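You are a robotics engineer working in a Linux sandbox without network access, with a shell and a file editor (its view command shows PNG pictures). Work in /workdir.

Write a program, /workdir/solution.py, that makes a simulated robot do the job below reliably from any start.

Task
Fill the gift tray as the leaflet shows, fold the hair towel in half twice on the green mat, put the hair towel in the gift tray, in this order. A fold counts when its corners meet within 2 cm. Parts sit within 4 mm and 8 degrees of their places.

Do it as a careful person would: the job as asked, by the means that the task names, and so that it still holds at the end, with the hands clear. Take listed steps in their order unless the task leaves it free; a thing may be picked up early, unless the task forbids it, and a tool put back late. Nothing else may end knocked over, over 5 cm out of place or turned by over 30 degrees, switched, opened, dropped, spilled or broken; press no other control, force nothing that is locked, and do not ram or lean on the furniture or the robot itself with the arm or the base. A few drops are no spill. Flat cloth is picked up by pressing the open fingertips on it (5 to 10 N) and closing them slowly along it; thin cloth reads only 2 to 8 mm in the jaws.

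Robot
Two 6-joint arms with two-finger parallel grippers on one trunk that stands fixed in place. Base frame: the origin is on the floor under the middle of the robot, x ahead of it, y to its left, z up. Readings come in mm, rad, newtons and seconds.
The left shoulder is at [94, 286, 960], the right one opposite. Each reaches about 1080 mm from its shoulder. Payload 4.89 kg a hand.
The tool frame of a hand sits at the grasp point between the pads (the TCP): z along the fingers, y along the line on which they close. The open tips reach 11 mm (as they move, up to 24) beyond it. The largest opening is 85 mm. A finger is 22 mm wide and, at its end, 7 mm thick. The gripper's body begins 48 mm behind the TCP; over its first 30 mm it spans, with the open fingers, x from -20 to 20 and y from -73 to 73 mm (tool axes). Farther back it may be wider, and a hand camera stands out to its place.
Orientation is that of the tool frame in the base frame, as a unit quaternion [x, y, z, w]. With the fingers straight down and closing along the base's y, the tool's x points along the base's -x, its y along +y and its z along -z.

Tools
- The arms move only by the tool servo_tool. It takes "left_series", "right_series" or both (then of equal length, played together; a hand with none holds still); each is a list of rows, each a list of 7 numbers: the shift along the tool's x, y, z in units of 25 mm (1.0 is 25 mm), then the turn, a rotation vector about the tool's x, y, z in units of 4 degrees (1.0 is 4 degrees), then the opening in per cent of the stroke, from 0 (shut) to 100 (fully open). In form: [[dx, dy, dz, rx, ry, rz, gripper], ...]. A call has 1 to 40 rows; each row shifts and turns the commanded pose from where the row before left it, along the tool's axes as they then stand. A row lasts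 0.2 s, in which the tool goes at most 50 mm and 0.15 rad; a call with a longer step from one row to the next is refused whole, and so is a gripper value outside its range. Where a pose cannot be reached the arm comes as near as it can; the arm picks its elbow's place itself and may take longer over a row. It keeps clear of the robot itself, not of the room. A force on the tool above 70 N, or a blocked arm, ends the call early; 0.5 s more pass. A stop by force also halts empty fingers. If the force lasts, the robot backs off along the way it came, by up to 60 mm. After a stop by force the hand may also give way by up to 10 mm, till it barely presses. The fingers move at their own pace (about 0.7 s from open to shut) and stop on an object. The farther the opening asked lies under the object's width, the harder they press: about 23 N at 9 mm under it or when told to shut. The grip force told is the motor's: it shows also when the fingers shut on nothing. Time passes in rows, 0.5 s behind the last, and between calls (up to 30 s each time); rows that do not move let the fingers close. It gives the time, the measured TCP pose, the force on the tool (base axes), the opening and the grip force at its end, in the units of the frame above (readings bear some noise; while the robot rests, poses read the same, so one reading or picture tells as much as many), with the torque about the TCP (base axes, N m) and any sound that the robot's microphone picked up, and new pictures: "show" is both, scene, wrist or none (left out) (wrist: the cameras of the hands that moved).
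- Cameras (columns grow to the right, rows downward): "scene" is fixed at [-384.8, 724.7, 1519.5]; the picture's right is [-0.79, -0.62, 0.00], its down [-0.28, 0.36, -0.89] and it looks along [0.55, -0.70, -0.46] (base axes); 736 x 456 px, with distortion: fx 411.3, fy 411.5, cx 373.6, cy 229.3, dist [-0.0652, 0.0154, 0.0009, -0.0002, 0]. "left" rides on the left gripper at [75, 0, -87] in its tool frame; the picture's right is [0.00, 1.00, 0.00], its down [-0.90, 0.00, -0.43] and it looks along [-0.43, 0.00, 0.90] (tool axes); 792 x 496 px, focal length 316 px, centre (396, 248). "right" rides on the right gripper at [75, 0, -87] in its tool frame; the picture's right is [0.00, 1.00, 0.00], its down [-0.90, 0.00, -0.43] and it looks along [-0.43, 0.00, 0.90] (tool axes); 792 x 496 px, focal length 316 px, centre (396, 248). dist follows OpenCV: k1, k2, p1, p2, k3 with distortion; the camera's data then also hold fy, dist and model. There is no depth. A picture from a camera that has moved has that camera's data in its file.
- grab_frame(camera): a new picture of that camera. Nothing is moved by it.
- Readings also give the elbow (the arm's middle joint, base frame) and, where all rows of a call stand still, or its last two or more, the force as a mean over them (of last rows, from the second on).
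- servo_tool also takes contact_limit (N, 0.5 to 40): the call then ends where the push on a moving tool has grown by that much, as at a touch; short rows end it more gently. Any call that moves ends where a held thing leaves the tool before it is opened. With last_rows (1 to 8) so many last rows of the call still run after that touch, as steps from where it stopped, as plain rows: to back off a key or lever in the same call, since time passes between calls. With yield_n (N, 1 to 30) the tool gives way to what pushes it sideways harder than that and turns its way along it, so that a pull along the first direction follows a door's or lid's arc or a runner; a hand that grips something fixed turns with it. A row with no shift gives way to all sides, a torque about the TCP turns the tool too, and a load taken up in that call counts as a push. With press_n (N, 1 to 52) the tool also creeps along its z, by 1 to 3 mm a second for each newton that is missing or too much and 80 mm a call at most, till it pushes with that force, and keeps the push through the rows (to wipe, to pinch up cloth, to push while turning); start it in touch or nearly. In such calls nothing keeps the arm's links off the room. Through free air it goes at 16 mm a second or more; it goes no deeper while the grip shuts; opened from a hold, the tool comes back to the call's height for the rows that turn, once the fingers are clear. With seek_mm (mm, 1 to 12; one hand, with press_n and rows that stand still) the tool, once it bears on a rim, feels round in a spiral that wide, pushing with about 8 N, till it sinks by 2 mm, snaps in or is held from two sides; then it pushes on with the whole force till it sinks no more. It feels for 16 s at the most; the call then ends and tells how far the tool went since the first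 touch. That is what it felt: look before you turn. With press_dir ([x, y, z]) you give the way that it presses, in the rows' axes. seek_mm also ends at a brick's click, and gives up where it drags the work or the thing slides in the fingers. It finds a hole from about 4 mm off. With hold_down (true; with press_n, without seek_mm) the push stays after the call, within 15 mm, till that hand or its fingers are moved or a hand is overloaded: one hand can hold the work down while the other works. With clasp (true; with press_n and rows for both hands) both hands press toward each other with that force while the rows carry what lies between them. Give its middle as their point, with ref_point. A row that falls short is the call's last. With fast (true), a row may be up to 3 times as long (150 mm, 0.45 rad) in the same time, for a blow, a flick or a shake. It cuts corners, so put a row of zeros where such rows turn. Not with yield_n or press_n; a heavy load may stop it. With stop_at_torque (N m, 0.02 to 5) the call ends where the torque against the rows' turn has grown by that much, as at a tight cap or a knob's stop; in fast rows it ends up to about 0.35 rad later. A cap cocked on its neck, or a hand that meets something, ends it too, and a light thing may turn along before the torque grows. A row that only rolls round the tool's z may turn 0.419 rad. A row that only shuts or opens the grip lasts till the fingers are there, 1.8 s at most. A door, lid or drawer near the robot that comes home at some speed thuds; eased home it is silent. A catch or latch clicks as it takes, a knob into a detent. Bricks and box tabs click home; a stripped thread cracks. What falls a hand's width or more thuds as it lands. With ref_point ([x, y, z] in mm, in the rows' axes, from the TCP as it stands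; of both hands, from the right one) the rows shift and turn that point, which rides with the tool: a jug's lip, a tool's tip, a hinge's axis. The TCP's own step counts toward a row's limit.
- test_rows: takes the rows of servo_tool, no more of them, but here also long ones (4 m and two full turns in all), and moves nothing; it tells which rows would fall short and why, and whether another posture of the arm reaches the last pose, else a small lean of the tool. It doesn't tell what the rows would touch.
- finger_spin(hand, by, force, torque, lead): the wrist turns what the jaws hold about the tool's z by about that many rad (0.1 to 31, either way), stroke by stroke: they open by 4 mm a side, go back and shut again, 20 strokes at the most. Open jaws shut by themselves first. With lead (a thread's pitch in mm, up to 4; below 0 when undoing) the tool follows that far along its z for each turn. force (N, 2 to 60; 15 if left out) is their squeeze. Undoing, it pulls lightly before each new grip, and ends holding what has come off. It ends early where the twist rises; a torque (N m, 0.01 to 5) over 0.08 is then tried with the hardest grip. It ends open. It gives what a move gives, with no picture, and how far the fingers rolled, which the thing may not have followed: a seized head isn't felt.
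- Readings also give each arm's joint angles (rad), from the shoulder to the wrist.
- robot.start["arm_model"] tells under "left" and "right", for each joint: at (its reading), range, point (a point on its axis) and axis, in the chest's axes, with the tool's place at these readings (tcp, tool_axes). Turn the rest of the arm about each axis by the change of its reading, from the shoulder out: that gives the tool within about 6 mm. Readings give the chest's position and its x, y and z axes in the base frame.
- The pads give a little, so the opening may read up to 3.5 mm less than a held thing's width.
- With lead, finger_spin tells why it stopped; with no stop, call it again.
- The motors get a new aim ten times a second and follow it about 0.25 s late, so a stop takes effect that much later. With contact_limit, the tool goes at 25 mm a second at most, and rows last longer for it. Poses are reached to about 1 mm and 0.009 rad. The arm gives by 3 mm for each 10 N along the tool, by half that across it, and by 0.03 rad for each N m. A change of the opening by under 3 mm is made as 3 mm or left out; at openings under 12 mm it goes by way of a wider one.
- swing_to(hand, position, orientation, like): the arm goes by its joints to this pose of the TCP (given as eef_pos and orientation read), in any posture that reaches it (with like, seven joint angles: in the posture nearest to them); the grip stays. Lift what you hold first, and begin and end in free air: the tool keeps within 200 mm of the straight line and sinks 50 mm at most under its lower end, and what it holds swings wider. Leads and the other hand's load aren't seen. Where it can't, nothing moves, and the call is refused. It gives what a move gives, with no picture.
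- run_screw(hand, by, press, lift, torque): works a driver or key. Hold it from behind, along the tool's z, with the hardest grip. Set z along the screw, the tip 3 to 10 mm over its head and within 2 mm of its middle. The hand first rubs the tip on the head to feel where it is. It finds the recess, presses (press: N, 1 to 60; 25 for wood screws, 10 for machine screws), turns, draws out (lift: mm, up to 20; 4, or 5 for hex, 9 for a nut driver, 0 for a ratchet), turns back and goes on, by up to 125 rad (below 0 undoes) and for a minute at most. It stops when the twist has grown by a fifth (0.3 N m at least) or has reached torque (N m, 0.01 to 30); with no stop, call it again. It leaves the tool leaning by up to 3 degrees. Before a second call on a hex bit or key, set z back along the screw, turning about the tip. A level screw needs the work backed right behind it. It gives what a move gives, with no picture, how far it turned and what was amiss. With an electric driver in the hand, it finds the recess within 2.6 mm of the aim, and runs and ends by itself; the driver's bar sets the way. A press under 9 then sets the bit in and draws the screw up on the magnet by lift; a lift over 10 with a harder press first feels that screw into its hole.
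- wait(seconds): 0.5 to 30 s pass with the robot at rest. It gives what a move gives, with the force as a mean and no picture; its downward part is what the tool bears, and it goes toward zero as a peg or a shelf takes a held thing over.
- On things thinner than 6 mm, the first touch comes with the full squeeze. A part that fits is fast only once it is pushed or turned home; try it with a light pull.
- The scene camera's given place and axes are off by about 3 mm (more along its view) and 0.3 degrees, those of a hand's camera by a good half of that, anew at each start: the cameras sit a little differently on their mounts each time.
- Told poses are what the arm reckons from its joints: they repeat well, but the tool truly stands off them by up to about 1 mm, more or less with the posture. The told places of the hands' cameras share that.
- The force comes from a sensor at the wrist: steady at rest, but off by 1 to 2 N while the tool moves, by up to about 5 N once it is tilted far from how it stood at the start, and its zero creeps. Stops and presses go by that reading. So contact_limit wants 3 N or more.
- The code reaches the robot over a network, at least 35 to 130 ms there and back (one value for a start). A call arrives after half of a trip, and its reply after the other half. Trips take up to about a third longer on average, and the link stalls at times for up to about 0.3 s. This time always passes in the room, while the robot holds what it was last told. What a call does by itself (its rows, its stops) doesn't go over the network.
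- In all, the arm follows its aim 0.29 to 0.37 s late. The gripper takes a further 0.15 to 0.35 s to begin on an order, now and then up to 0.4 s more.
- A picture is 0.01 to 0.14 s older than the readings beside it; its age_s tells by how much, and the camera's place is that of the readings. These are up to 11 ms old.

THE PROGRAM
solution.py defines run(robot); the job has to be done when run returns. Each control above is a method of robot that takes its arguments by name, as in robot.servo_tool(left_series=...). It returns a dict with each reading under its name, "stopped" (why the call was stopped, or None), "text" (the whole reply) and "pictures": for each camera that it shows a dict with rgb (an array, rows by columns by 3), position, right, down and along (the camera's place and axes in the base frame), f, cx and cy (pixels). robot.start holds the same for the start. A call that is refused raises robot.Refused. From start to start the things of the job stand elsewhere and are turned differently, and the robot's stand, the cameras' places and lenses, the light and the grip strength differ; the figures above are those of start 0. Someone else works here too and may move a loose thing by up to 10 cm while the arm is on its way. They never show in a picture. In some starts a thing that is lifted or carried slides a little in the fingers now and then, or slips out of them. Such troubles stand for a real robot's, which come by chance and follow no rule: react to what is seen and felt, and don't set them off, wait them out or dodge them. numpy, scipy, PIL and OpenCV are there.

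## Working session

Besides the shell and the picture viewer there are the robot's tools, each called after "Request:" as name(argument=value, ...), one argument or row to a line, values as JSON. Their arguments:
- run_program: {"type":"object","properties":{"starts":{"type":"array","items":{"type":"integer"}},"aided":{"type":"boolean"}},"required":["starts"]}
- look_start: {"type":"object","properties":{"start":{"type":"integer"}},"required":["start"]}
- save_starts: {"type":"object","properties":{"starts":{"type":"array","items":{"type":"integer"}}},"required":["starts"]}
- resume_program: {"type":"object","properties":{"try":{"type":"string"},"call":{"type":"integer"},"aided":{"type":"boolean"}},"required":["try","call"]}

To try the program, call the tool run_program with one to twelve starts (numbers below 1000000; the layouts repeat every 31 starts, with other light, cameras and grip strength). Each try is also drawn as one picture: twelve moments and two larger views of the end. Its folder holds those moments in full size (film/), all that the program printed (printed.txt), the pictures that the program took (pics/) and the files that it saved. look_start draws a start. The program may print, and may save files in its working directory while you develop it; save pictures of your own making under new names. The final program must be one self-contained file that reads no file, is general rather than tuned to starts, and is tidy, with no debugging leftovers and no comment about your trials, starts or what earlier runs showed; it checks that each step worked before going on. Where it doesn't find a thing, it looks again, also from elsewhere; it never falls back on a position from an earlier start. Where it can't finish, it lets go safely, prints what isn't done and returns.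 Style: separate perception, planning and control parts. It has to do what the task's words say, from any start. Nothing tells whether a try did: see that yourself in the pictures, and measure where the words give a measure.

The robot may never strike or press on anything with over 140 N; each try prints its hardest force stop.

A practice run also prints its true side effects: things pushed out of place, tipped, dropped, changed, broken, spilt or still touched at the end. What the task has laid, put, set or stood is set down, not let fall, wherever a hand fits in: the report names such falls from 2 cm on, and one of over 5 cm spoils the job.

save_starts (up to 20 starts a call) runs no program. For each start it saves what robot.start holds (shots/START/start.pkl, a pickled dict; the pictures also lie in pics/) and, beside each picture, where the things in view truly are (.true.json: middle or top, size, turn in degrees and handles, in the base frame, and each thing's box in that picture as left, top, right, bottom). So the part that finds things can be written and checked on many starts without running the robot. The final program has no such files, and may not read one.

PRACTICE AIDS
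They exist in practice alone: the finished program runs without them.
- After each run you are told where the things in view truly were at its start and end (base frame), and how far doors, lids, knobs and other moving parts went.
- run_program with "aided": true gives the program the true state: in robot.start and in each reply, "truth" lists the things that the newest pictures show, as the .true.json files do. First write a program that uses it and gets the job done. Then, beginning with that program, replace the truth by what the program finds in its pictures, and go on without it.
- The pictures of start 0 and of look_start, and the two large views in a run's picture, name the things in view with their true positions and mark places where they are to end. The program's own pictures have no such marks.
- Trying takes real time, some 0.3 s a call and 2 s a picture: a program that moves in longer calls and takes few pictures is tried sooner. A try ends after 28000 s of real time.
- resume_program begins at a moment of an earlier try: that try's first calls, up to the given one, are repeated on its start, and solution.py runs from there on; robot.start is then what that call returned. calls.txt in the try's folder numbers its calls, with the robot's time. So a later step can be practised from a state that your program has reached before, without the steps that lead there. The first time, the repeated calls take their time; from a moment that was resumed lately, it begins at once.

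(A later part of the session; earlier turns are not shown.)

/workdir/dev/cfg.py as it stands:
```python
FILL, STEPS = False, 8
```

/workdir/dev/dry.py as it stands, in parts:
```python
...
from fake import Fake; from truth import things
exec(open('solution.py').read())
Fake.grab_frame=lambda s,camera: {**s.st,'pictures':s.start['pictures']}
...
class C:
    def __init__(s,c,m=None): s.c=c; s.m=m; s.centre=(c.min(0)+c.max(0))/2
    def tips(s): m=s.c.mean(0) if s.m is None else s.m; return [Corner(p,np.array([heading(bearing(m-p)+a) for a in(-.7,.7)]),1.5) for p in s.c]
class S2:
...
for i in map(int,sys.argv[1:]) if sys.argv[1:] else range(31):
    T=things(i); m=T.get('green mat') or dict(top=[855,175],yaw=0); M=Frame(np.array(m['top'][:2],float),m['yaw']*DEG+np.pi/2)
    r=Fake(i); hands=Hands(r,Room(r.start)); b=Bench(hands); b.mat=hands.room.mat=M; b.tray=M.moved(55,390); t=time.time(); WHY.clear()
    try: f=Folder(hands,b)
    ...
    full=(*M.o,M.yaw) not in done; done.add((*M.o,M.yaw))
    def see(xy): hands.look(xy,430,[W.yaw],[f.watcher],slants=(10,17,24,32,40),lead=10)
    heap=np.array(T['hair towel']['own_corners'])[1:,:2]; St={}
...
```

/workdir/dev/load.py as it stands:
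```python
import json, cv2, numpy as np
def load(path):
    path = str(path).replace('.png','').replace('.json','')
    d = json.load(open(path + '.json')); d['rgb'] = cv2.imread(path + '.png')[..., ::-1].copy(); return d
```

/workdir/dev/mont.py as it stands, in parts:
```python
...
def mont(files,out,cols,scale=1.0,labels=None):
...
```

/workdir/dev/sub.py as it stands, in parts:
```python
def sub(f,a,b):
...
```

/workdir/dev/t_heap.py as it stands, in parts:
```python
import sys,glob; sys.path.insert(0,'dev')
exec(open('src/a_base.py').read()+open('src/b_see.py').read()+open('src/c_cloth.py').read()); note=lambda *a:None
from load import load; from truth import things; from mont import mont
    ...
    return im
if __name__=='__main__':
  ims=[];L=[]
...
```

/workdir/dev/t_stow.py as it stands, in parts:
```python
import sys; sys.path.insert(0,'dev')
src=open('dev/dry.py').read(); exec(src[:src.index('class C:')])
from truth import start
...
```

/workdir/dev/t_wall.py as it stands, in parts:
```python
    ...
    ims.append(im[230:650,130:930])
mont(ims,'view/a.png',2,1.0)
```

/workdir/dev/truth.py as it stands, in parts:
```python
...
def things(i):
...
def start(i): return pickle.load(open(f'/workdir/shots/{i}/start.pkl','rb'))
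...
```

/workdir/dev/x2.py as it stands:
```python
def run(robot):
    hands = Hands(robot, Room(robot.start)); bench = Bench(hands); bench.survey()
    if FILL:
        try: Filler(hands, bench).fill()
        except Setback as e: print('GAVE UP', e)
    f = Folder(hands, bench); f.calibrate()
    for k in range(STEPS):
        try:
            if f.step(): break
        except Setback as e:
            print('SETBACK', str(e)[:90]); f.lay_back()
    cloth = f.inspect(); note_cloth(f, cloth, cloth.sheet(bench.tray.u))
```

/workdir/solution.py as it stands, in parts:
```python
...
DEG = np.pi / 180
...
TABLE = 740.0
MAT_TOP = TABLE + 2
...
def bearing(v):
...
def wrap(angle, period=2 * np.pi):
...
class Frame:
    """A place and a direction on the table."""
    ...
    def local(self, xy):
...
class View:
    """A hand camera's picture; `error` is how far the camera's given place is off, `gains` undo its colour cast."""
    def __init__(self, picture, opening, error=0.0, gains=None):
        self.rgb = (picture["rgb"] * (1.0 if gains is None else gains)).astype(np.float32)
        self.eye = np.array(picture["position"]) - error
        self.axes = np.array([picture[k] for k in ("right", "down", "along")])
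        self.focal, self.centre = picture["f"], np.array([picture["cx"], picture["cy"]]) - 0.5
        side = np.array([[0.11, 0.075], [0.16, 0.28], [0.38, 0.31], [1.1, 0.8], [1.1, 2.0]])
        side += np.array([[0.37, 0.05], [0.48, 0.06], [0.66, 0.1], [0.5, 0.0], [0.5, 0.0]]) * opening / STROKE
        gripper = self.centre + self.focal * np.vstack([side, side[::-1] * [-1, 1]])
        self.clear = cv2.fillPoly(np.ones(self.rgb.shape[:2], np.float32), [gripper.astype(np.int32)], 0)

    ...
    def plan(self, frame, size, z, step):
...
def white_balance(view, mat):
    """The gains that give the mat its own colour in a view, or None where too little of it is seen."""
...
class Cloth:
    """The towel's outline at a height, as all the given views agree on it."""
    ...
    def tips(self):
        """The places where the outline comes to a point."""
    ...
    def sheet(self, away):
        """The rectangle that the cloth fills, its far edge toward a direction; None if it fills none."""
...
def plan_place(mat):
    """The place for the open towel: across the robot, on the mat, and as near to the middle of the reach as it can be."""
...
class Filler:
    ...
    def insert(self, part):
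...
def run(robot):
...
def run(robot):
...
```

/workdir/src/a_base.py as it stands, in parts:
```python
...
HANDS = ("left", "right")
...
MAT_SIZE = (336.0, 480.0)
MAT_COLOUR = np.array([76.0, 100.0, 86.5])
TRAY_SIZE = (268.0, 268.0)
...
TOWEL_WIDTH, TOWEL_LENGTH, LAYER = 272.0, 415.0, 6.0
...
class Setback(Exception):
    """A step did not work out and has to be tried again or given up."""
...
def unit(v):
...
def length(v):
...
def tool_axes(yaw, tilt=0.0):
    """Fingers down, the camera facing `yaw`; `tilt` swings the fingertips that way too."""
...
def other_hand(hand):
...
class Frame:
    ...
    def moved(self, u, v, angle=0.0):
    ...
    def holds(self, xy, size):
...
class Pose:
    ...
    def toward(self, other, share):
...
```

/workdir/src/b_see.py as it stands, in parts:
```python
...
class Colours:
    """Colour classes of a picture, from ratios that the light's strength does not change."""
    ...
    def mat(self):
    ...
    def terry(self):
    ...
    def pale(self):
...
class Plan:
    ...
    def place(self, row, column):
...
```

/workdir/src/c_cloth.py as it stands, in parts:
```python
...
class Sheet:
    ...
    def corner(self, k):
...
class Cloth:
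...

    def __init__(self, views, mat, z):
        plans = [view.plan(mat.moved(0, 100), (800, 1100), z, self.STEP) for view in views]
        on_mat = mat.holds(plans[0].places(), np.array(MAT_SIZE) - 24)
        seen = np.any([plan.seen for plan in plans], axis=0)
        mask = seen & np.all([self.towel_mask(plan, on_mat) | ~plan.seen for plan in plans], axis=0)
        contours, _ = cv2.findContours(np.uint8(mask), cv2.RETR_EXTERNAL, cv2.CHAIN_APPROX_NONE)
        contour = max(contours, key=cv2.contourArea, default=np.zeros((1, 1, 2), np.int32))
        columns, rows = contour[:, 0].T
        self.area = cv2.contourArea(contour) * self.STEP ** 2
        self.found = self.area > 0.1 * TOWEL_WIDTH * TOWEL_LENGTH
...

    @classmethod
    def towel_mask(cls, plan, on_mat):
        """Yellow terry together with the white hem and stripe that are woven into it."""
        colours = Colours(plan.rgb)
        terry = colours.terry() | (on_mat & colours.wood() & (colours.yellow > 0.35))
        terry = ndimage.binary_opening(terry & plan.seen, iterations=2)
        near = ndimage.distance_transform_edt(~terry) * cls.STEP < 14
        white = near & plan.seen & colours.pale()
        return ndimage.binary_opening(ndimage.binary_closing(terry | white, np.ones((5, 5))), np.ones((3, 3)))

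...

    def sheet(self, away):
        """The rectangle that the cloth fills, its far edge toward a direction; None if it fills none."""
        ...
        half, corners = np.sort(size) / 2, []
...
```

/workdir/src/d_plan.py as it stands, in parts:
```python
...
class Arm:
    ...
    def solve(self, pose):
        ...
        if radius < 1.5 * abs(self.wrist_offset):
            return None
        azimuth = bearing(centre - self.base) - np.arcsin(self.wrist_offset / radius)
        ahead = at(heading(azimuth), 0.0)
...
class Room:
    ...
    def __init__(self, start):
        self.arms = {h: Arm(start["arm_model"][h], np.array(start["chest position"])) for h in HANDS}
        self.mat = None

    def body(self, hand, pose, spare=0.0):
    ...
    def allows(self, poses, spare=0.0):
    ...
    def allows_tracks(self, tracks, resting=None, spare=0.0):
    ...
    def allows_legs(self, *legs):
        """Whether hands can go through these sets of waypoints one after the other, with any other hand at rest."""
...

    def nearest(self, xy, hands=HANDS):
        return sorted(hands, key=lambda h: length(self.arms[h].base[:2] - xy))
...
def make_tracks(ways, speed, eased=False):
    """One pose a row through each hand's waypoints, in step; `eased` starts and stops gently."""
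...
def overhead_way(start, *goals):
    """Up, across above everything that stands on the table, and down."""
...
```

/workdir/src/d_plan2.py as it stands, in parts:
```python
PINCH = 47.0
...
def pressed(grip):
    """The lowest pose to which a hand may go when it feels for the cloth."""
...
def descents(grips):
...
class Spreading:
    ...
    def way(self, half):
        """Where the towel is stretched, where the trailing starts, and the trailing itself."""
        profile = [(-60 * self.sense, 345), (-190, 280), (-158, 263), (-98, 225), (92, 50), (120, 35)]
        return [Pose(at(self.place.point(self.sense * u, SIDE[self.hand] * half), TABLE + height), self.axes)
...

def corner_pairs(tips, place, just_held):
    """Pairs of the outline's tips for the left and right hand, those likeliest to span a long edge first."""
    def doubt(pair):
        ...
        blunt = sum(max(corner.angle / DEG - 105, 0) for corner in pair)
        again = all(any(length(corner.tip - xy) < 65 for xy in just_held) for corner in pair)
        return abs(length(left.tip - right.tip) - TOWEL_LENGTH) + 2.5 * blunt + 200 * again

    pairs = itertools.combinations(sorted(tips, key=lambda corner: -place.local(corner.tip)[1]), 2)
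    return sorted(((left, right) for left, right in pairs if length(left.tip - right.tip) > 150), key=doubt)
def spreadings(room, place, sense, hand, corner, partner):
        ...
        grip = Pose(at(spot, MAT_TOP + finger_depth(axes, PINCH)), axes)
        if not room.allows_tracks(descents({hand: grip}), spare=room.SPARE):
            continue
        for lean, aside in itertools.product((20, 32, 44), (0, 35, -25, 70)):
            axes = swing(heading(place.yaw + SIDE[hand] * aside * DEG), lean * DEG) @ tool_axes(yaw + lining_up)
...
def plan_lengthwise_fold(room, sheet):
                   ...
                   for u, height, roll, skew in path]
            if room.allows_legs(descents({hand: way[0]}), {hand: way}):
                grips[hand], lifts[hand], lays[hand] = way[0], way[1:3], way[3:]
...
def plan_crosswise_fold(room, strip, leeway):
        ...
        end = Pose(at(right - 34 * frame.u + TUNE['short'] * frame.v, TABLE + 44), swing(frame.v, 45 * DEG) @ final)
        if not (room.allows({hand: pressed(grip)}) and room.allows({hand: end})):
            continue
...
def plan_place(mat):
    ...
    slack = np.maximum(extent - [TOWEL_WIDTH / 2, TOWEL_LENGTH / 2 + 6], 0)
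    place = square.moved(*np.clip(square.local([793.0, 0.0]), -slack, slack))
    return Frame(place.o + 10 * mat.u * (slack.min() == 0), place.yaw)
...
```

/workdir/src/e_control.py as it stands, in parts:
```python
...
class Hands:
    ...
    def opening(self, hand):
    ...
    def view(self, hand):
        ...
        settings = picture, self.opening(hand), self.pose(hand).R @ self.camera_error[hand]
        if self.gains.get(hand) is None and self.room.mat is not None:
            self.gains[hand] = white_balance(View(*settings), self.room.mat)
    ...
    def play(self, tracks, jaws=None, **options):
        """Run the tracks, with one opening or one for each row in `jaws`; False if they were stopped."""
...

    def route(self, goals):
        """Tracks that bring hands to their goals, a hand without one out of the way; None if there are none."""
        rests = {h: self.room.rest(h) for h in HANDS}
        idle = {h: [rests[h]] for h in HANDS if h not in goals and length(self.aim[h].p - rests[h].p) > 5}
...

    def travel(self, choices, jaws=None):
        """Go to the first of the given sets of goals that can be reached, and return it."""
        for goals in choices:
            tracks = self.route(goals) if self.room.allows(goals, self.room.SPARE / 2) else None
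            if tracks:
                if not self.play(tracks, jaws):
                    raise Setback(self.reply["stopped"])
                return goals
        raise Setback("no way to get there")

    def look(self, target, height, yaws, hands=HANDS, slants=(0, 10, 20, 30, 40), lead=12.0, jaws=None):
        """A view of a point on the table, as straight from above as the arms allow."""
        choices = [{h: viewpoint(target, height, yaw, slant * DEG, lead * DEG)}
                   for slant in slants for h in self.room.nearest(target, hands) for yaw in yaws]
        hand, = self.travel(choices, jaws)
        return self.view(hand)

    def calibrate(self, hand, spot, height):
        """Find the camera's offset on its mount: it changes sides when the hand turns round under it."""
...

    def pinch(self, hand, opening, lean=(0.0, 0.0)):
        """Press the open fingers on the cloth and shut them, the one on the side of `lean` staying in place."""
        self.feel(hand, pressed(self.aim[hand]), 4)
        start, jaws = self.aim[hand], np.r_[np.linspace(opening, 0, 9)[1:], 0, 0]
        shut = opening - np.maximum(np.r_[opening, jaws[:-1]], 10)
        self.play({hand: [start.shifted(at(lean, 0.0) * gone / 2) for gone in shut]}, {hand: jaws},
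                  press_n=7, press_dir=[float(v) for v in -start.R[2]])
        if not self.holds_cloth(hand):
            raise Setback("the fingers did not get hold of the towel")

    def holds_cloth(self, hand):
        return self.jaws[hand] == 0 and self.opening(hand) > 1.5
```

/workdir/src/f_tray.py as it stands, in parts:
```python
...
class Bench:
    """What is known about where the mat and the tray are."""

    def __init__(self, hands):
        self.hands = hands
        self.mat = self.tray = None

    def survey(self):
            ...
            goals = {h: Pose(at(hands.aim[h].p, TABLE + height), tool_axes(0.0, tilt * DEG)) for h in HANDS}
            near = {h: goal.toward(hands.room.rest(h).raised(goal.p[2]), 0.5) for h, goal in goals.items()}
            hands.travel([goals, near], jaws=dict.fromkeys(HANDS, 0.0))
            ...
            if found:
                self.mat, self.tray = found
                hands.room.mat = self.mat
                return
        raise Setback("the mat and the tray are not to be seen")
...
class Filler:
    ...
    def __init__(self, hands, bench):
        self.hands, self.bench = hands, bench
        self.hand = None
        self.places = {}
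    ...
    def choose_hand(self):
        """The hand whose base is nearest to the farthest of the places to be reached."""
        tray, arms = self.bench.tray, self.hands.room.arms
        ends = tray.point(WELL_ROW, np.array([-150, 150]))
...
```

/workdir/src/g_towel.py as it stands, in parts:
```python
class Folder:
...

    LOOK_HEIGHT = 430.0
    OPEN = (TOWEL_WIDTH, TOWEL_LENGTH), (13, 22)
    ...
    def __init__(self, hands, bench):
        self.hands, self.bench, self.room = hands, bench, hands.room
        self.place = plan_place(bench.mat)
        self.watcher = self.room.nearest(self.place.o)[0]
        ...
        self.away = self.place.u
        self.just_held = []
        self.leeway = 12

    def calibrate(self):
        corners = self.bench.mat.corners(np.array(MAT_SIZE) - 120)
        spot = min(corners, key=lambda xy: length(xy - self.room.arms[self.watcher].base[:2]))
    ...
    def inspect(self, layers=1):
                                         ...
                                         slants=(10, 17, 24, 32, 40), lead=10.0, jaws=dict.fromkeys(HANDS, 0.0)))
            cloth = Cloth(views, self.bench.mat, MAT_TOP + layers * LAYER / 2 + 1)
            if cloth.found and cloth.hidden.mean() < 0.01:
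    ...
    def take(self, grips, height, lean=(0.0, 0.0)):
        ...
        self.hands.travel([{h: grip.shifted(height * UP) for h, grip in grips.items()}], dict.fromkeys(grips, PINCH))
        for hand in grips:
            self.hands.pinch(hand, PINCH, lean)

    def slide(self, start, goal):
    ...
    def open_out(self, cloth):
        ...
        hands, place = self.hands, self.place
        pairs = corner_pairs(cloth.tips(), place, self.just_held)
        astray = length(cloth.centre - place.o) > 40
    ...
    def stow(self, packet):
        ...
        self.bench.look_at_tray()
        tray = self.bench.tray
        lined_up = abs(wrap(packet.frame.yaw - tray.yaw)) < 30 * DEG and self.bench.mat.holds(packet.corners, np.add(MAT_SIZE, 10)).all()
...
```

```bash
cd /workdir && cat > dev/t_run.py <<'E'
"""top views with detection for the inspections of runs: t_run.py [-s scale] [-c cols] RUN[:first[:last]] ..."""
import sys,glob,re; sys.path.insert(0,'dev')
exec(open('solution.py').read()); note=lambda *a:None
from load import load; from truth import things; from mont import mont
def draw(v,M,C,size=(480,640),step=1.6,away=None):
    P=v.plan(M,size,MAT_TOP+5,step); im=np.clip(P.rgb*P.seen[...,None],0,255).astype(np.uint8)[::-1,::-1,::-1].copy()
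    px=lambda p:((np.array(size[::-1])/2-M.local(p)[...,::-1])/step).round().astype(np.int32)
    if not C.found: return im
    cv2.polylines(im,[px(C.outline)],True,(0,0,255),1)
    for c in C.tips():
        for e in c.edges: cv2.line(im,tuple(px(c.tip)),tuple(px(c.tip+30*e)),(255,0,0),2)
        cv2.putText(im,str(round(c.angle/DEG)),tuple(px(c.tip+14*c.outward)-[8,-4]),0,0.4,(255,255,255),1)
    S=C.sheet(M.u)
    if S: cv2.polylines(im,[px(S.corners)],True,(0,255,0),1)
    return im
def matof(s):
    m=things(s%31).get('green mat') or dict(top=[855,175],yaw=0); return Frame(np.array(m['top'][:2],float),m['yaw']*DEG+np.pi/2)
def looks(run):
    r=glob.glob(f'runs/{run}')[0]; M=matof(int(r.split('start')[1])); W=plan_place(M); out=[]
    for f in sorted(glob.glob(r+'/pics/*[tl].json')):
        d=load(f)
        if d['position'][2]>TABLE+420 and d['position'][2]<TABLE+500 and abs(wrap(bearing(d['right'])-W.yaw-np.pi/2))<.1 and int(f.split('/')[-1][:3])>9: out.append((f,d))
    return M,W,out
if __name__=='__main__':
    a=sys.argv[1:]; o=dict(s=1.0,c=4)
    while a[0][0]=='-': o[a[0][1]]=float(a[1]); a=a[2:]
    ims=[];L=[]
    for spec in a:
        run,*rng=spec.split(':'); M,W,out=looks(run)
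        for f,d in out[slice(*(int(x) if x else None for x in rng+['']))] if rng else out:
            v=View(d,0,0,white_balance(View(d,0),M)); C=Cloth([v],M,MAT_TOP+4); ims.append(draw(v,W,C)); L.append(run[-3:]+' '+f.split('/')[-1][:3])
    mont(ims,'view/a.png',int(o['c']),o['s'],L)
E
rm -f view/a.png; python3 dev/t_run.py 034_start9 034_start4
```

```text
(no output)
```

View /workdir/view/a.png

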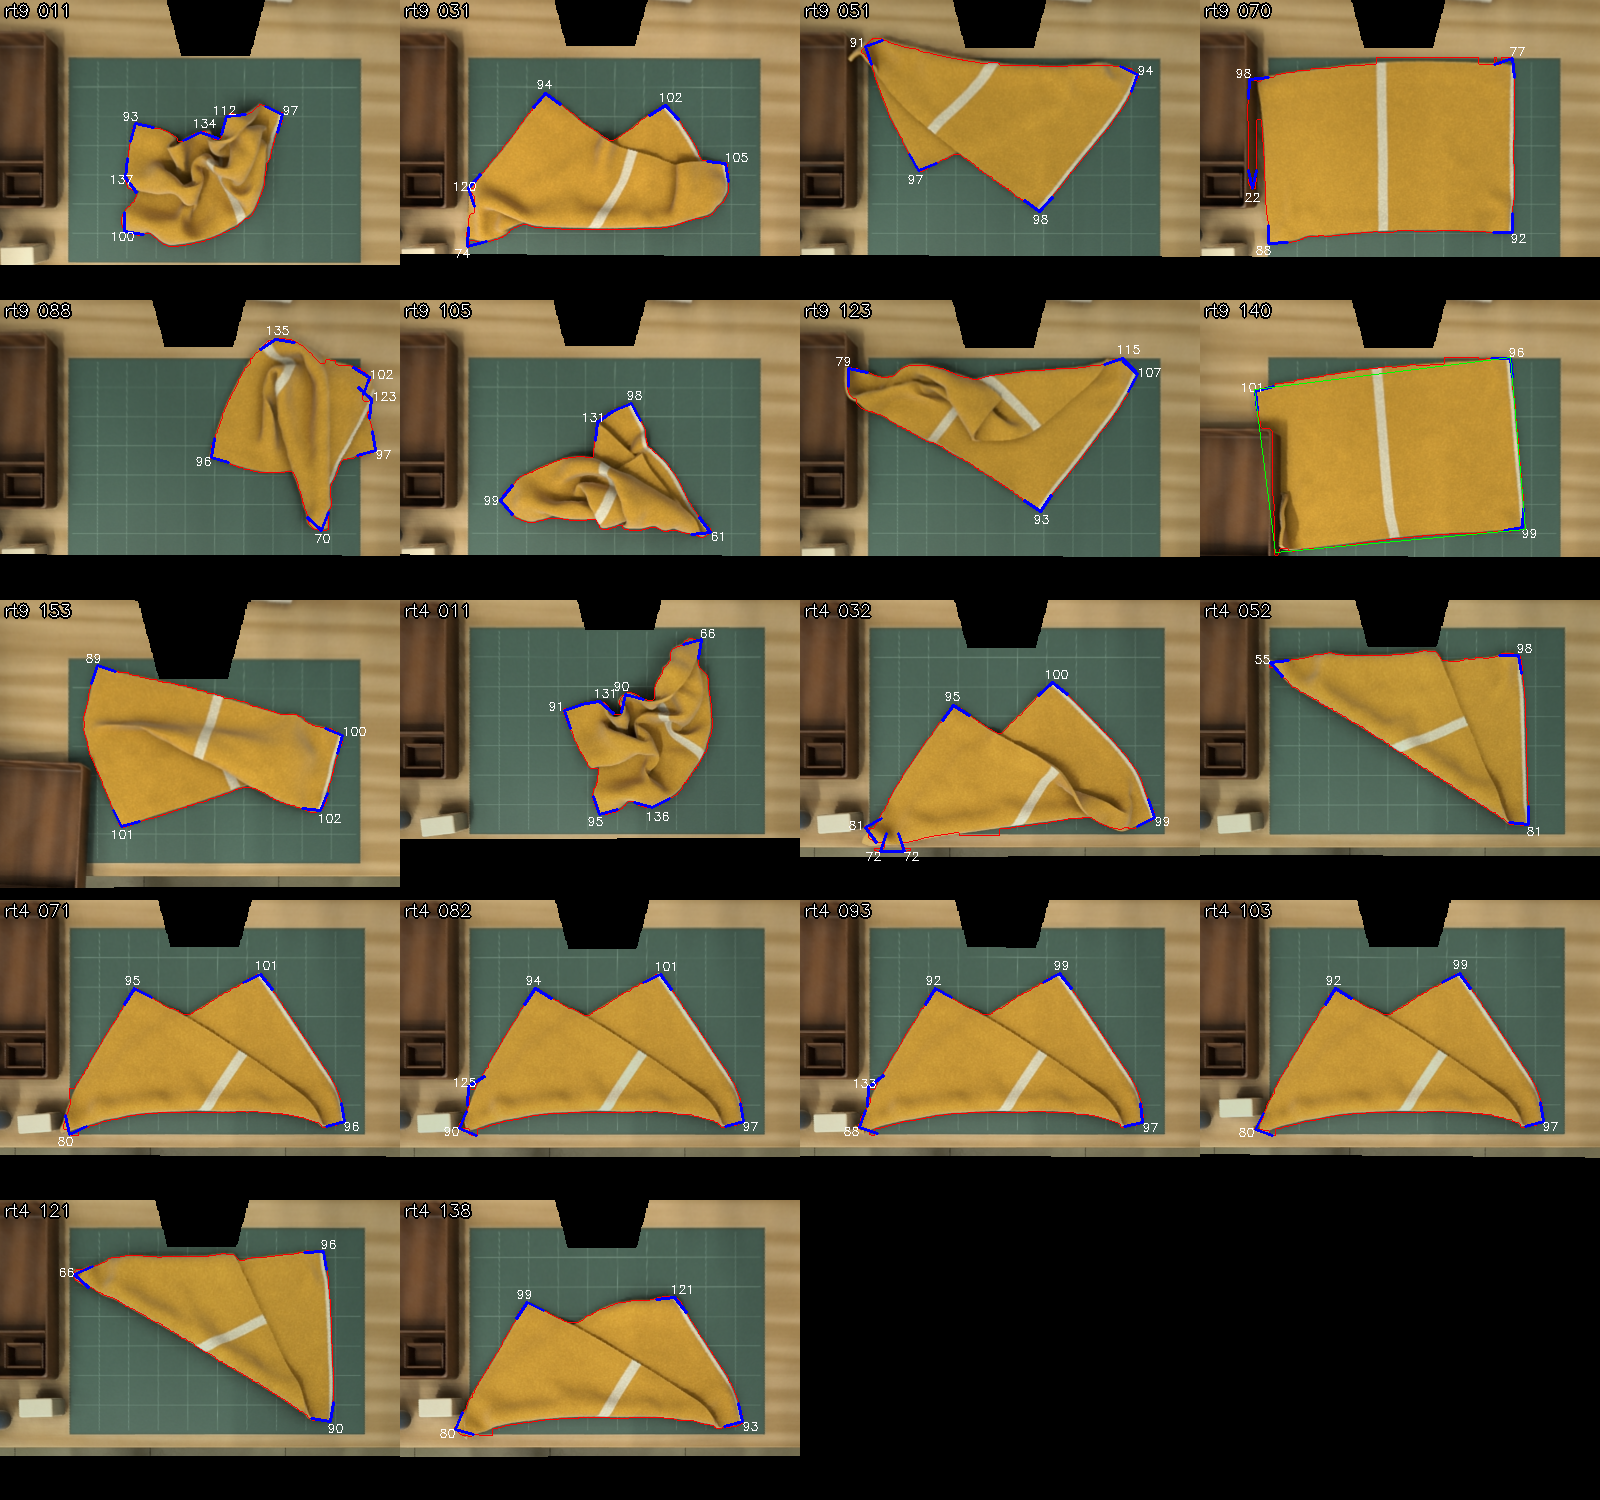

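```bash
cd /workdir
python3 - <<'E'
import sys,re; sys.path.insert(0,'dev')
from sub import sub
sub('c_cloth.py','''    def __init__(self, views, mat, z):
        plans = [view.plan(mat.moved(0, 100), (800, 1100), z, self.STEP) for view in views]
        on_mat = mat.holds(plans[0].places(), np.array(MAT_SIZE) - 24)
        seen = np.any([plan.seen for plan in plans], axis=0)
        mask = seen & np.all([self.towel_mask(plan, on_mat) | ~plan.seen for plan in plans], axis=0)
''','''    def __init__(self, views, mat, z, allowed):
        plans = [view.plan(mat.moved(0, 100), (800, 1100), z, self.STEP) for view in views]
        places = plans[0].places()
        on_mat, allowed = mat.holds(places, np.array(MAT_SIZE) - 24), allowed(places)
        seen = np.any([plan.seen for plan in plans], axis=0)
        mask = seen & np.all([self.towel_mask(plan, on_mat, allowed) | ~plan.seen for plan in plans], axis=0)
        self.white = places[mask & np.any([self.white_mask(plan) for plan in plans], axis=0)]
''')
sub('c_cloth.py','''    @classmethod
    def towel_mask(cls, plan, on_mat):''','''    @staticmethod
    def white_mask(plan):
        return plan.seen & Colours(plan.rgb).pale() & (plan.rgb[..., 2] > 1.38 * MAT_COLOUR[2])

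    @classmethod
    def towel_mask(cls, plan, on_mat, allowed):''')
sub('c_cloth.py',"terry & plan.seen, iterations=2)","terry & plan.seen & allowed, iterations=2)")
sub('c_cloth.py',"white = near & plan.seen & colours.pale()","white = near & allowed & cls.white_mask(plan)")
sub('c_cloth.py','''    def sheet(self, away):''','''    def stripe_between(self, a, b):
        """How much of the white stripe shows where it would meet a long edge from a to b, from 0 to 1."""
        shares = [0.0]
        for shift, slant, side in itertools.product(range(-30, 31, 6), (-10, 0, 10), (-90, 90)):
            line = Frame((a + b) / 2 + shift * unit(b - a), bearing(b - a) + (side + slant) * DEG)
            along, across = line.local(self.white).T
            shares.append(len(np.unique(along[(np.abs(across) < 2.5) & (along > 10) & (along < 100)] // 5)) / 18)
        return max(shares)

    def sheet(self, away):''')
sub('d_plan2.py','''def corner_pairs(tips, place, just_held):
    """Pairs of the outline's tips for the left and right hand, those likeliest to span a long edge first."""''','''def corner_pairs(cloth, place, just_held, missed):
    """Pairs of the outline's tips for the left and right hand, those likeliest to span an uppermost long edge first."""''')
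sub('d_plan2.py','''        again = all(any(length(corner.tip - xy) < 65 for xy in just_held) for corner in pair)
        return abs(length(left.tip - right.tip) - TOWEL_LENGTH) + 2.5 * blunt + 200 * again

    pairs = itertools.combinations(sorted(tips, key''','''        again = all(any(length(corner.tip - xy) < 90 for xy in just_held) for corner in pair)
        misses = sum(length(corner.tip - xy) < 50 for corner in pair for xy in missed)
        return (abs(length(left.tip - right.tip) - TOWEL_LENGTH) + 2.5 * blunt + 200 * again + 100 * misses
                - 150 * max(cloth.stripe_between(left.tip, right.tip) - 0.4, 0))

    pairs = itertools.combinations(sorted(cloth.tips(), key''')
sub('d_plan2.py','''        if not room.allows_tracks(descents({hand: grip}), spare=room.SPARE):''','''        if not (room.clear_of_tray(grip) and room.allows_tracks(descents({hand: grip}), spare=room.SPARE)):''')
sub('d_plan2.py','''            if room.allows_legs(descents({hand: way[0]}), {hand: way}):''','''            if room.clear_of_tray(way[0]) and room.allows_legs(descents({hand: way[0]}), {hand: way}):''')
sub('d_plan2.py','''        if not (room.allows({hand: pressed(grip)}) and room.allows({hand: end})):''','''        if not (room.clear_of_tray(grip) and room.allows({hand: pressed(grip)}) and room.allows({hand: end})):''')
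sub('d_plan2.py','''    place = square.moved(*np.clip(square.local([793.0, 0.0]), -slack, slack))''','''    place = square.moved(*np.clip(square.local([793.0, 0.0]), -slack, [slack[0], 0]))''')
sub('d_plan2.py',"itertools.product((20, 32, 44), (0, 35, -25, 70))","itertools.product((20, 32, 44, 54), (0, 25, -25, 55))")
sub('d_plan2.py',"(-190, 280), (-158, 263), (-98, 225), (92, 50), (120, 35)]","(-180, 277), (-152, 261), (-94, 223), (96, 50), (124, 35)]")
sub('d_plan.py',"        self.mat = None\n","        self.mat = self.tray = None\n")
sub('d_plan.py','''    def nearest(self''','''    def clear_of_tray(self, grip):
        """Whether half-open fingers that stand on the table stay off the tray."""
        fingers = grip.p + np.array(list(itertools.product((-13, 13), (-44, 44), (-15, 20)))) @ grip.R.T
        return not self.tray.holds(fingers, np.add(TRAY_SIZE, 8)).any()

    def way(self, hand, start, goal):
        """Waypoints over the table that one hand can follow, turning the long way round if need be; or None."""
        rest = self.rest(hand)
        middle = start.toward(goal, 0.5).p
        turned = [Pose(p, tool_axes(side * np.pi / 2)) for p in (middle, rest.p) for side in (1, -1)]
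        for stops in ([], [rest], *([pose] for pose in turned), *([a, b] for a, b in itertools.permutations([rest, *turned[2:]], 2))):
            way = overhead_way(start, *stops, goal)
            if self.allows_tracks(make_tracks({hand: way}, 240.0)):
                return way
        return None

    def route(self, starts, goals):
        """Tracks that bring hands to their goals: at once, one after the other, or by way of a rest; or None."""
        ways = {h: self.way(h, starts[h], goal) for h, goal in goals.items()}
        if None in ways.values():
            return None
        options = [ways] + [{**ways, h: [starts[h]] * len(ways[other_hand(h)]) + ways[h]} for h in HANDS if len(ways) > 1]
        for option in options:
            tracks = make_tracks(option, 240.0)
            if self.allows_tracks(tracks, starts):
                return tracks
        rests = {h: self.rest(h) for h in goals}
        if any(length(place[h].p - rests[h].p) < 5 for place in (starts, goals) for h in goals if len(goals) == 1) or all(
                length(starts[h].p - rests[h].p) < 5 for h in goals) or all(length(goals[h].p - rests[h].p) < 5 for h in goals):
            return None
        there, back = self.route(starts, rests), self.route({**starts, **rests}, goals)
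        return there and back and {h: there[h] + back[h] for h in goals}

    def nearest(self''')
sub('d_plan.py','''        rests = {h: self.rest(h) for h in goals}
        if any(length(place[h].p - rests[h].p) < 5 for place in (starts, goals) for h in goals if len(goals) == 1) or all(
                length(starts[h].p - rests[h].p) < 5 for h in goals) or all(length(goals[h].p - rests[h].p) < 5 for h in goals):
            return None
        there, back = self.route(starts, rests), self.route({**starts, **rests}, goals)
        return there and back and {h: there[h] + back[h] for h in goals}
''','''        return None
''')
sub('d_plan.py',"at once, one after the other, or by way of a rest; or None.","at once or one after the other; or None.")
s=open('src/e_control.py').read()
a=s.index("    def route(self"); b=s.index("    def look(self")
s=s[:a]+'''    def travel(self, choices, jaws=None):
        """Go to the first of the given sets of goals that can be reached, with any other hand out of the way."""
        room = self.room
        rests = {h: room.rest(h) for h in HANDS}
        idle = {h: rest for h, rest in rests.items() if length(self.aim[h].p - rest.p) > 5}
        for goals in choices:
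            if not room.allows({**rests, **goals}, room.SPARE / 2):
                continue
            legs = [room.route(self.aim, {**idle, **goals})]
            if None in legs:
                legs = [room.route(self.aim, rests), room.route(rests, goals)]
            if None not in legs:
                if not all(self.play(tracks, jaws) for tracks in legs):
                    raise Setback(self.reply["stopped"])
                return goals
        raise Setback("no way to get there")

'''+s[b:]
s=s.replace("self.opening(hand) > 1.5","1.5 < self.opening(hand) < 19")
open('src/e_control.py','w').write(s)
sub('f_tray.py','''                self.mat, self.tray = found
                hands.room.mat = self.mat
''','''                hands.room.mat, hands.room.tray = found
''')
sub('f_tray.py','''    """What is known about where the mat and the tray are."""

    def __init__(self, hands):
        self.hands = hands
        self.mat = self.tray = None
''','''    """Finds the mat and the tray, and keeps the room's record of them up to date."""

    def __init__(self, hands):
        self.hands, self.room = hands, hands.room
''')
sub('f_tray.py',"hands.room.mat, hands.room.tray = found","self.room.mat, self.room.tray = found")
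for f in ('f_tray.py','g_towel.py'):
    s=open('src/'+f).read().replace("self.bench.tray","self.room.tray").replace("self.bench.mat","self.room.mat").replace("bench.mat","self.room.mat").replace("self.tray","self.room.tray").replace("self.hands, self.bench = hands, bench\n","self.hands, self.bench, self.room = hands, bench, hands.room\n").replace("self.hands.room.","self.room.").replace("hands.room.rest","self.room.rest")
    open('src/'+f,'w').write(s)
sub('g_towel.py',"MAT_TOP + layers * LAYER / 2 + 1)","MAT_TOP + layers * LAYER / 2 + 1,\n                          lambda xy: ~self.room.tray.holds(xy, np.add(TRAY_SIZE, 10)))")
sub('g_towel.py',"corner_pairs(cloth.tips(), place, self.just_held)","corner_pairs(cloth, place, self.just_held, self.missed)")
sub('g_towel.py',"        self.just_held = []\n","        self.just_held, self.missed = [], []\n")
sub('g_towel.py','''        for hand in grips:
            self.hands.pinch(hand, PINCH, lean)
''','''        for hand, grip in grips.items():
            if not self.hands.pinch(hand, lean):
                self.missed.append(grip.p[:2])
                raise Setback("the fingers did not get hold of the towel")
        self.missed = []
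''')
sub('e_control.py',"def pinch(self, hand, opening, lean=(0.0, 0.0)):","def pinch(self, hand, lean):")
sub('e_control.py',"np.linspace(opening, 0, 9)[1:], 0, 0]\n        shut = opening - np.maximum(np.r_[opening, jaws[:-1]], 10)","np.linspace(PINCH, 0, 9)[1:], 0, 0]\n        shut = PINCH - np.maximum(np.r_[PINCH, jaws[:-1]], 10)")
sub('e_control.py','''        if not self.holds_cloth(hand):
            raise Setback("the fingers did not get hold of the towel")
''','''        return self.holds_cloth(hand)
''')
sub('e_control.py','''shut them, the one on the side of `lean` staying in place."""''','''shut them, the one toward `lean` staying put; True if they hold."""''')
s=open('dev/dry.py').read().replace("b.mat=hands.room.mat=M; b.tray=M.moved(55,390)","hands.room.mat=M; hands.room.tray=M.moved(55,390)").replace("    def tips(s):","    stripe_between=lambda s,a,b:0\n    def tips(s):")
open('dev/dry.py','w').write(s)
sub('dev/x2.py',"bench.tray.u","hands.room.tray.u")
s=open('dev/t_run.py').read().replace("C=Cloth([v],M,MAT_TOP+4)","C=Cloth([v],M,MAT_TOP+4,lambda xy:~M.moved(55,390).holds(xy,(278,278)))").replace("    S=C.sheet(M.u)\n","    S=C.sheet(M.u)\n    for k,(a,b) in enumerate(corner_pairs(C,M,[],[])[:1]): cv2.line(im,tuple(px(a.tip)),tuple(px(b.tip)),(255,0,255),1); cv2.putText(im,f'{C.stripe_between(a.tip,b.tip):.2f} {length(a.tip-b.tip):.0f}',(200,16),0,0.5,(255,255,255),1)\n")
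open('dev/t_run.py','w').write(s)
E
bash dev/b.sh dev/cfg.py dev/x2.py; timeout 550 python3 dev/dry.py | cut -c1-300; rm -f view/a.png; python3 dev/t_run.py -s 0.8 -c 5 034_start9:0:8 034_start4:0:4 034_start1:0:8
```

```text
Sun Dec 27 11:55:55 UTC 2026
0 [ 775. -155.] 0 [ 793. -155.] o-10,44/0,20 o+114,20/0,20 o-10,44/0,20 o+114,20/0,20 f2 r0>0 spine l 3s
1 [ 825. -205.] 0 [ 793. -205.] o+126,20/0,20 o-126,44/0,20 o-10,44/0,20 o+126,20/0,20 f2 r0>0 spine l 5s
3 [855. 175.] 90 [793. 185.] o+10,20/0,20 o-114,32/0,44 o-114,32/0,44 o+114,20/26,20 slide l [-20. -12.] 0 f2 l0>12 slide l [116. 159.] 90 spine r 4s
4 [ 825. -105.] 0 [ 793. -105.] o-10,32/14,20 o+114,20/0,20 o-10,32/0,20 o+114,20/0,20 f2 r0>0 spine l 3s
5 [825.  -5.] 0 [793.  -5.] o-10,32/0,32 o+10,20/0,20 o-10,20/0,20 o+10,20/0,20 slide r [  0. -12.] 0 f2 r12>12 spine l 3s
7 [ 775. -105.] 0 [ 793. -105.] o-10,32/0,20 o+114,20/0,20 o-10,32/0,20 o+114,20/0,20 f2 r0>0 spine l 3s
8 [775.  -5.] 0 [793.  -5.] o-10,32/0,32 o+10,20/0,20 o-10,20/0,20 o+10,20/0,20 slide r [  0. -12.] 0 f2 r12>12 spine l 3s
9 [775. -55.] 0 [793. -55.] o-10,32/0,20 o+114,20/0,20 o-10,32/0,20 o+114,20/0,20 f2 r12>12 spine l 3s
12 [825. -55.] 0 [793. -55.] o-10,32/0,20 o+114,20/0,20 o-10,32/0,20 o+114,20/0,20 f2 r12>12 spine l 3s
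14 [775.  45.] 0 [793.  18.] o+10,20/0,20 o-10,20/0,32 o-10,20/0,32 o+10,20/0,20 slide l [-40.   0.] 0 f2 r12>12 spine l 4s
17 [855.  75.] 90 [793.  85.] slide l [-146.   16.] 0 o+10,20/0,20 o-114,44/0,32 o-126,44/0,32 o+126,20/14,20 slide l [-40. -12.] 0 f2 r22>22 slide l [136. 159.] 90 spine r 5s
20 [ 799. -269.] 45 [ 822. -246.] o+114,32/14,32 o-10,20/0,54 o-10,20/0,54 o+10,20/26,32 slide r [-40.  12.] -15 f2 r0>12 spine l 5s
28 [825.  95.] 0 [793.  68.] o-10,20/14,32 o+10,20/14,20 o-10,20/0,32 o+10,20/14,20 slide l [20. 24.] -15 f2 l0>12 spine l 3s
```

View /workdir/view/a.png

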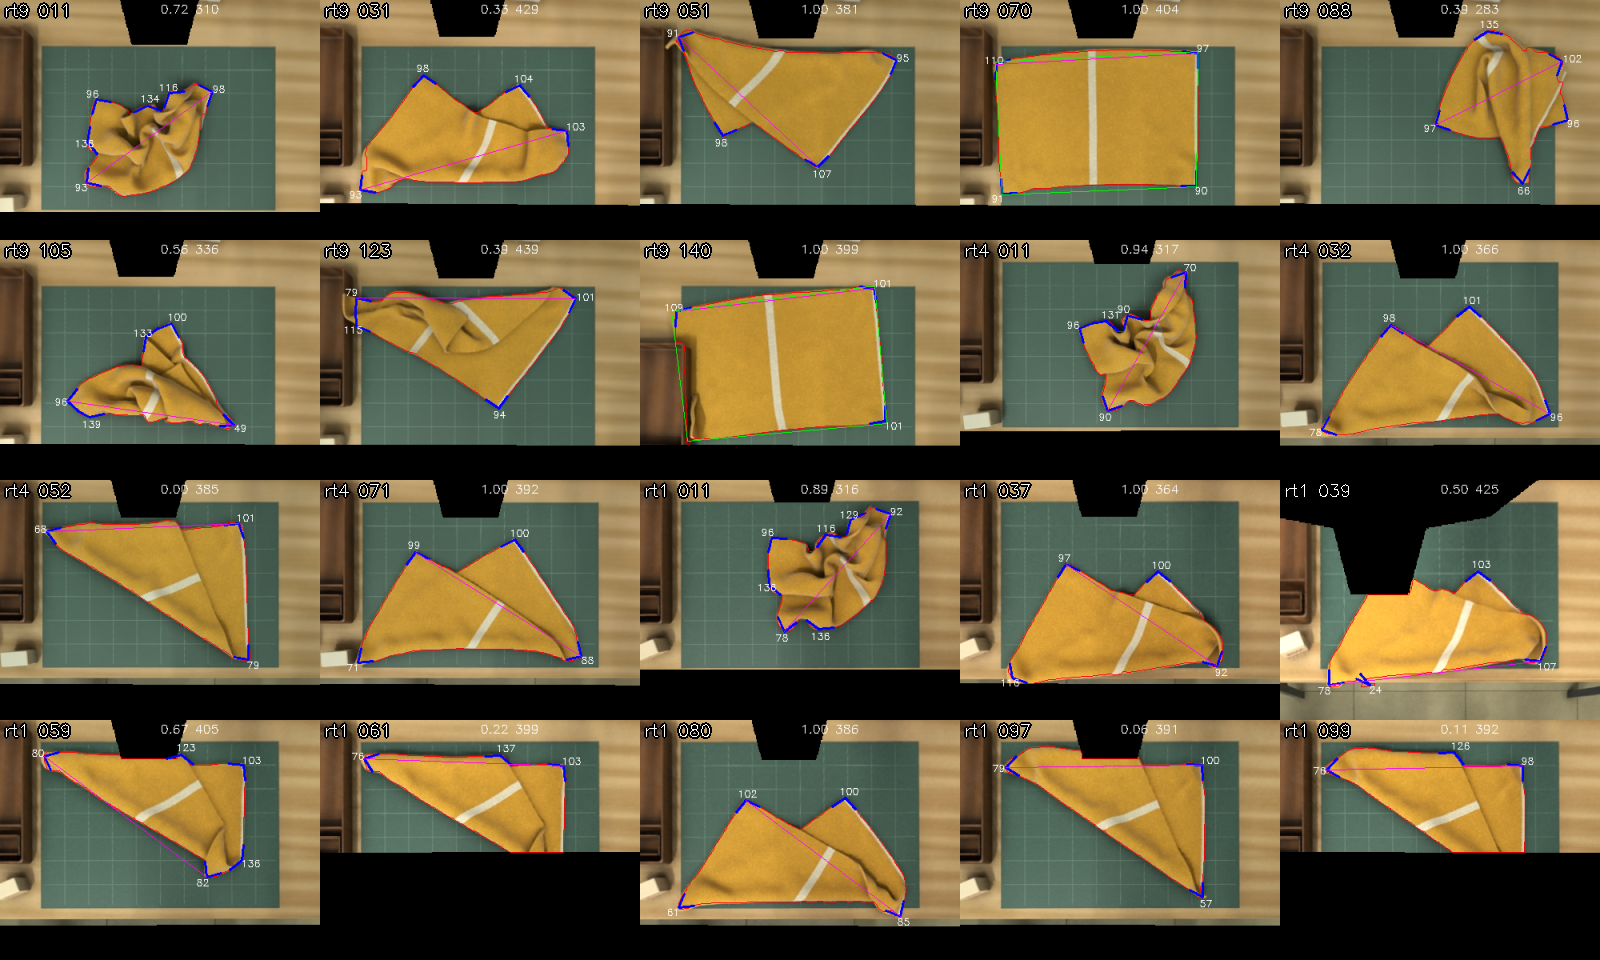

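```bash
cd /workdir && python3 - <<'E'
import sys,re; sys.path.insert(0,'dev')
from sub import sub
sub('c_cloth.py','''        return plan.seen & Colours(plan.rgb).pale() & (plan.rgb[..., 2] > 1.38 * MAT_COLOUR[2])''','''        colours = Colours(plan.rgb)
        bright = np.percentile(np.append(plan.rgb[plan.seen & colours.terry(), 0], 255), 60)
        return plan.seen & colours.pale() & (plan.rgb[..., 2] > 0.58 * bright)''')
sub('d_plan2.py',"(96, 50), (124, 35)]","(88, 50), (114, 35)]")
sub('g_towel.py',"LOOK_HEIGHT = 430.0","LOOK_HEIGHT = 450.0")
E
sed -i 's/hands.look(xy,430/hands.look(xy,450/' dev/dry.py; sed -i 's/TABLE+500/TABLE+530/' dev/t_run.py
bash dev/b.sh dev/cfg.py dev/x2.py; timeout 550 python3 dev/dry.py | grep -c '<<'; python3 dev/t_run.py 034_start9:0:4; nproc
```

```text
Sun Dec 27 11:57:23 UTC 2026
0
2
```

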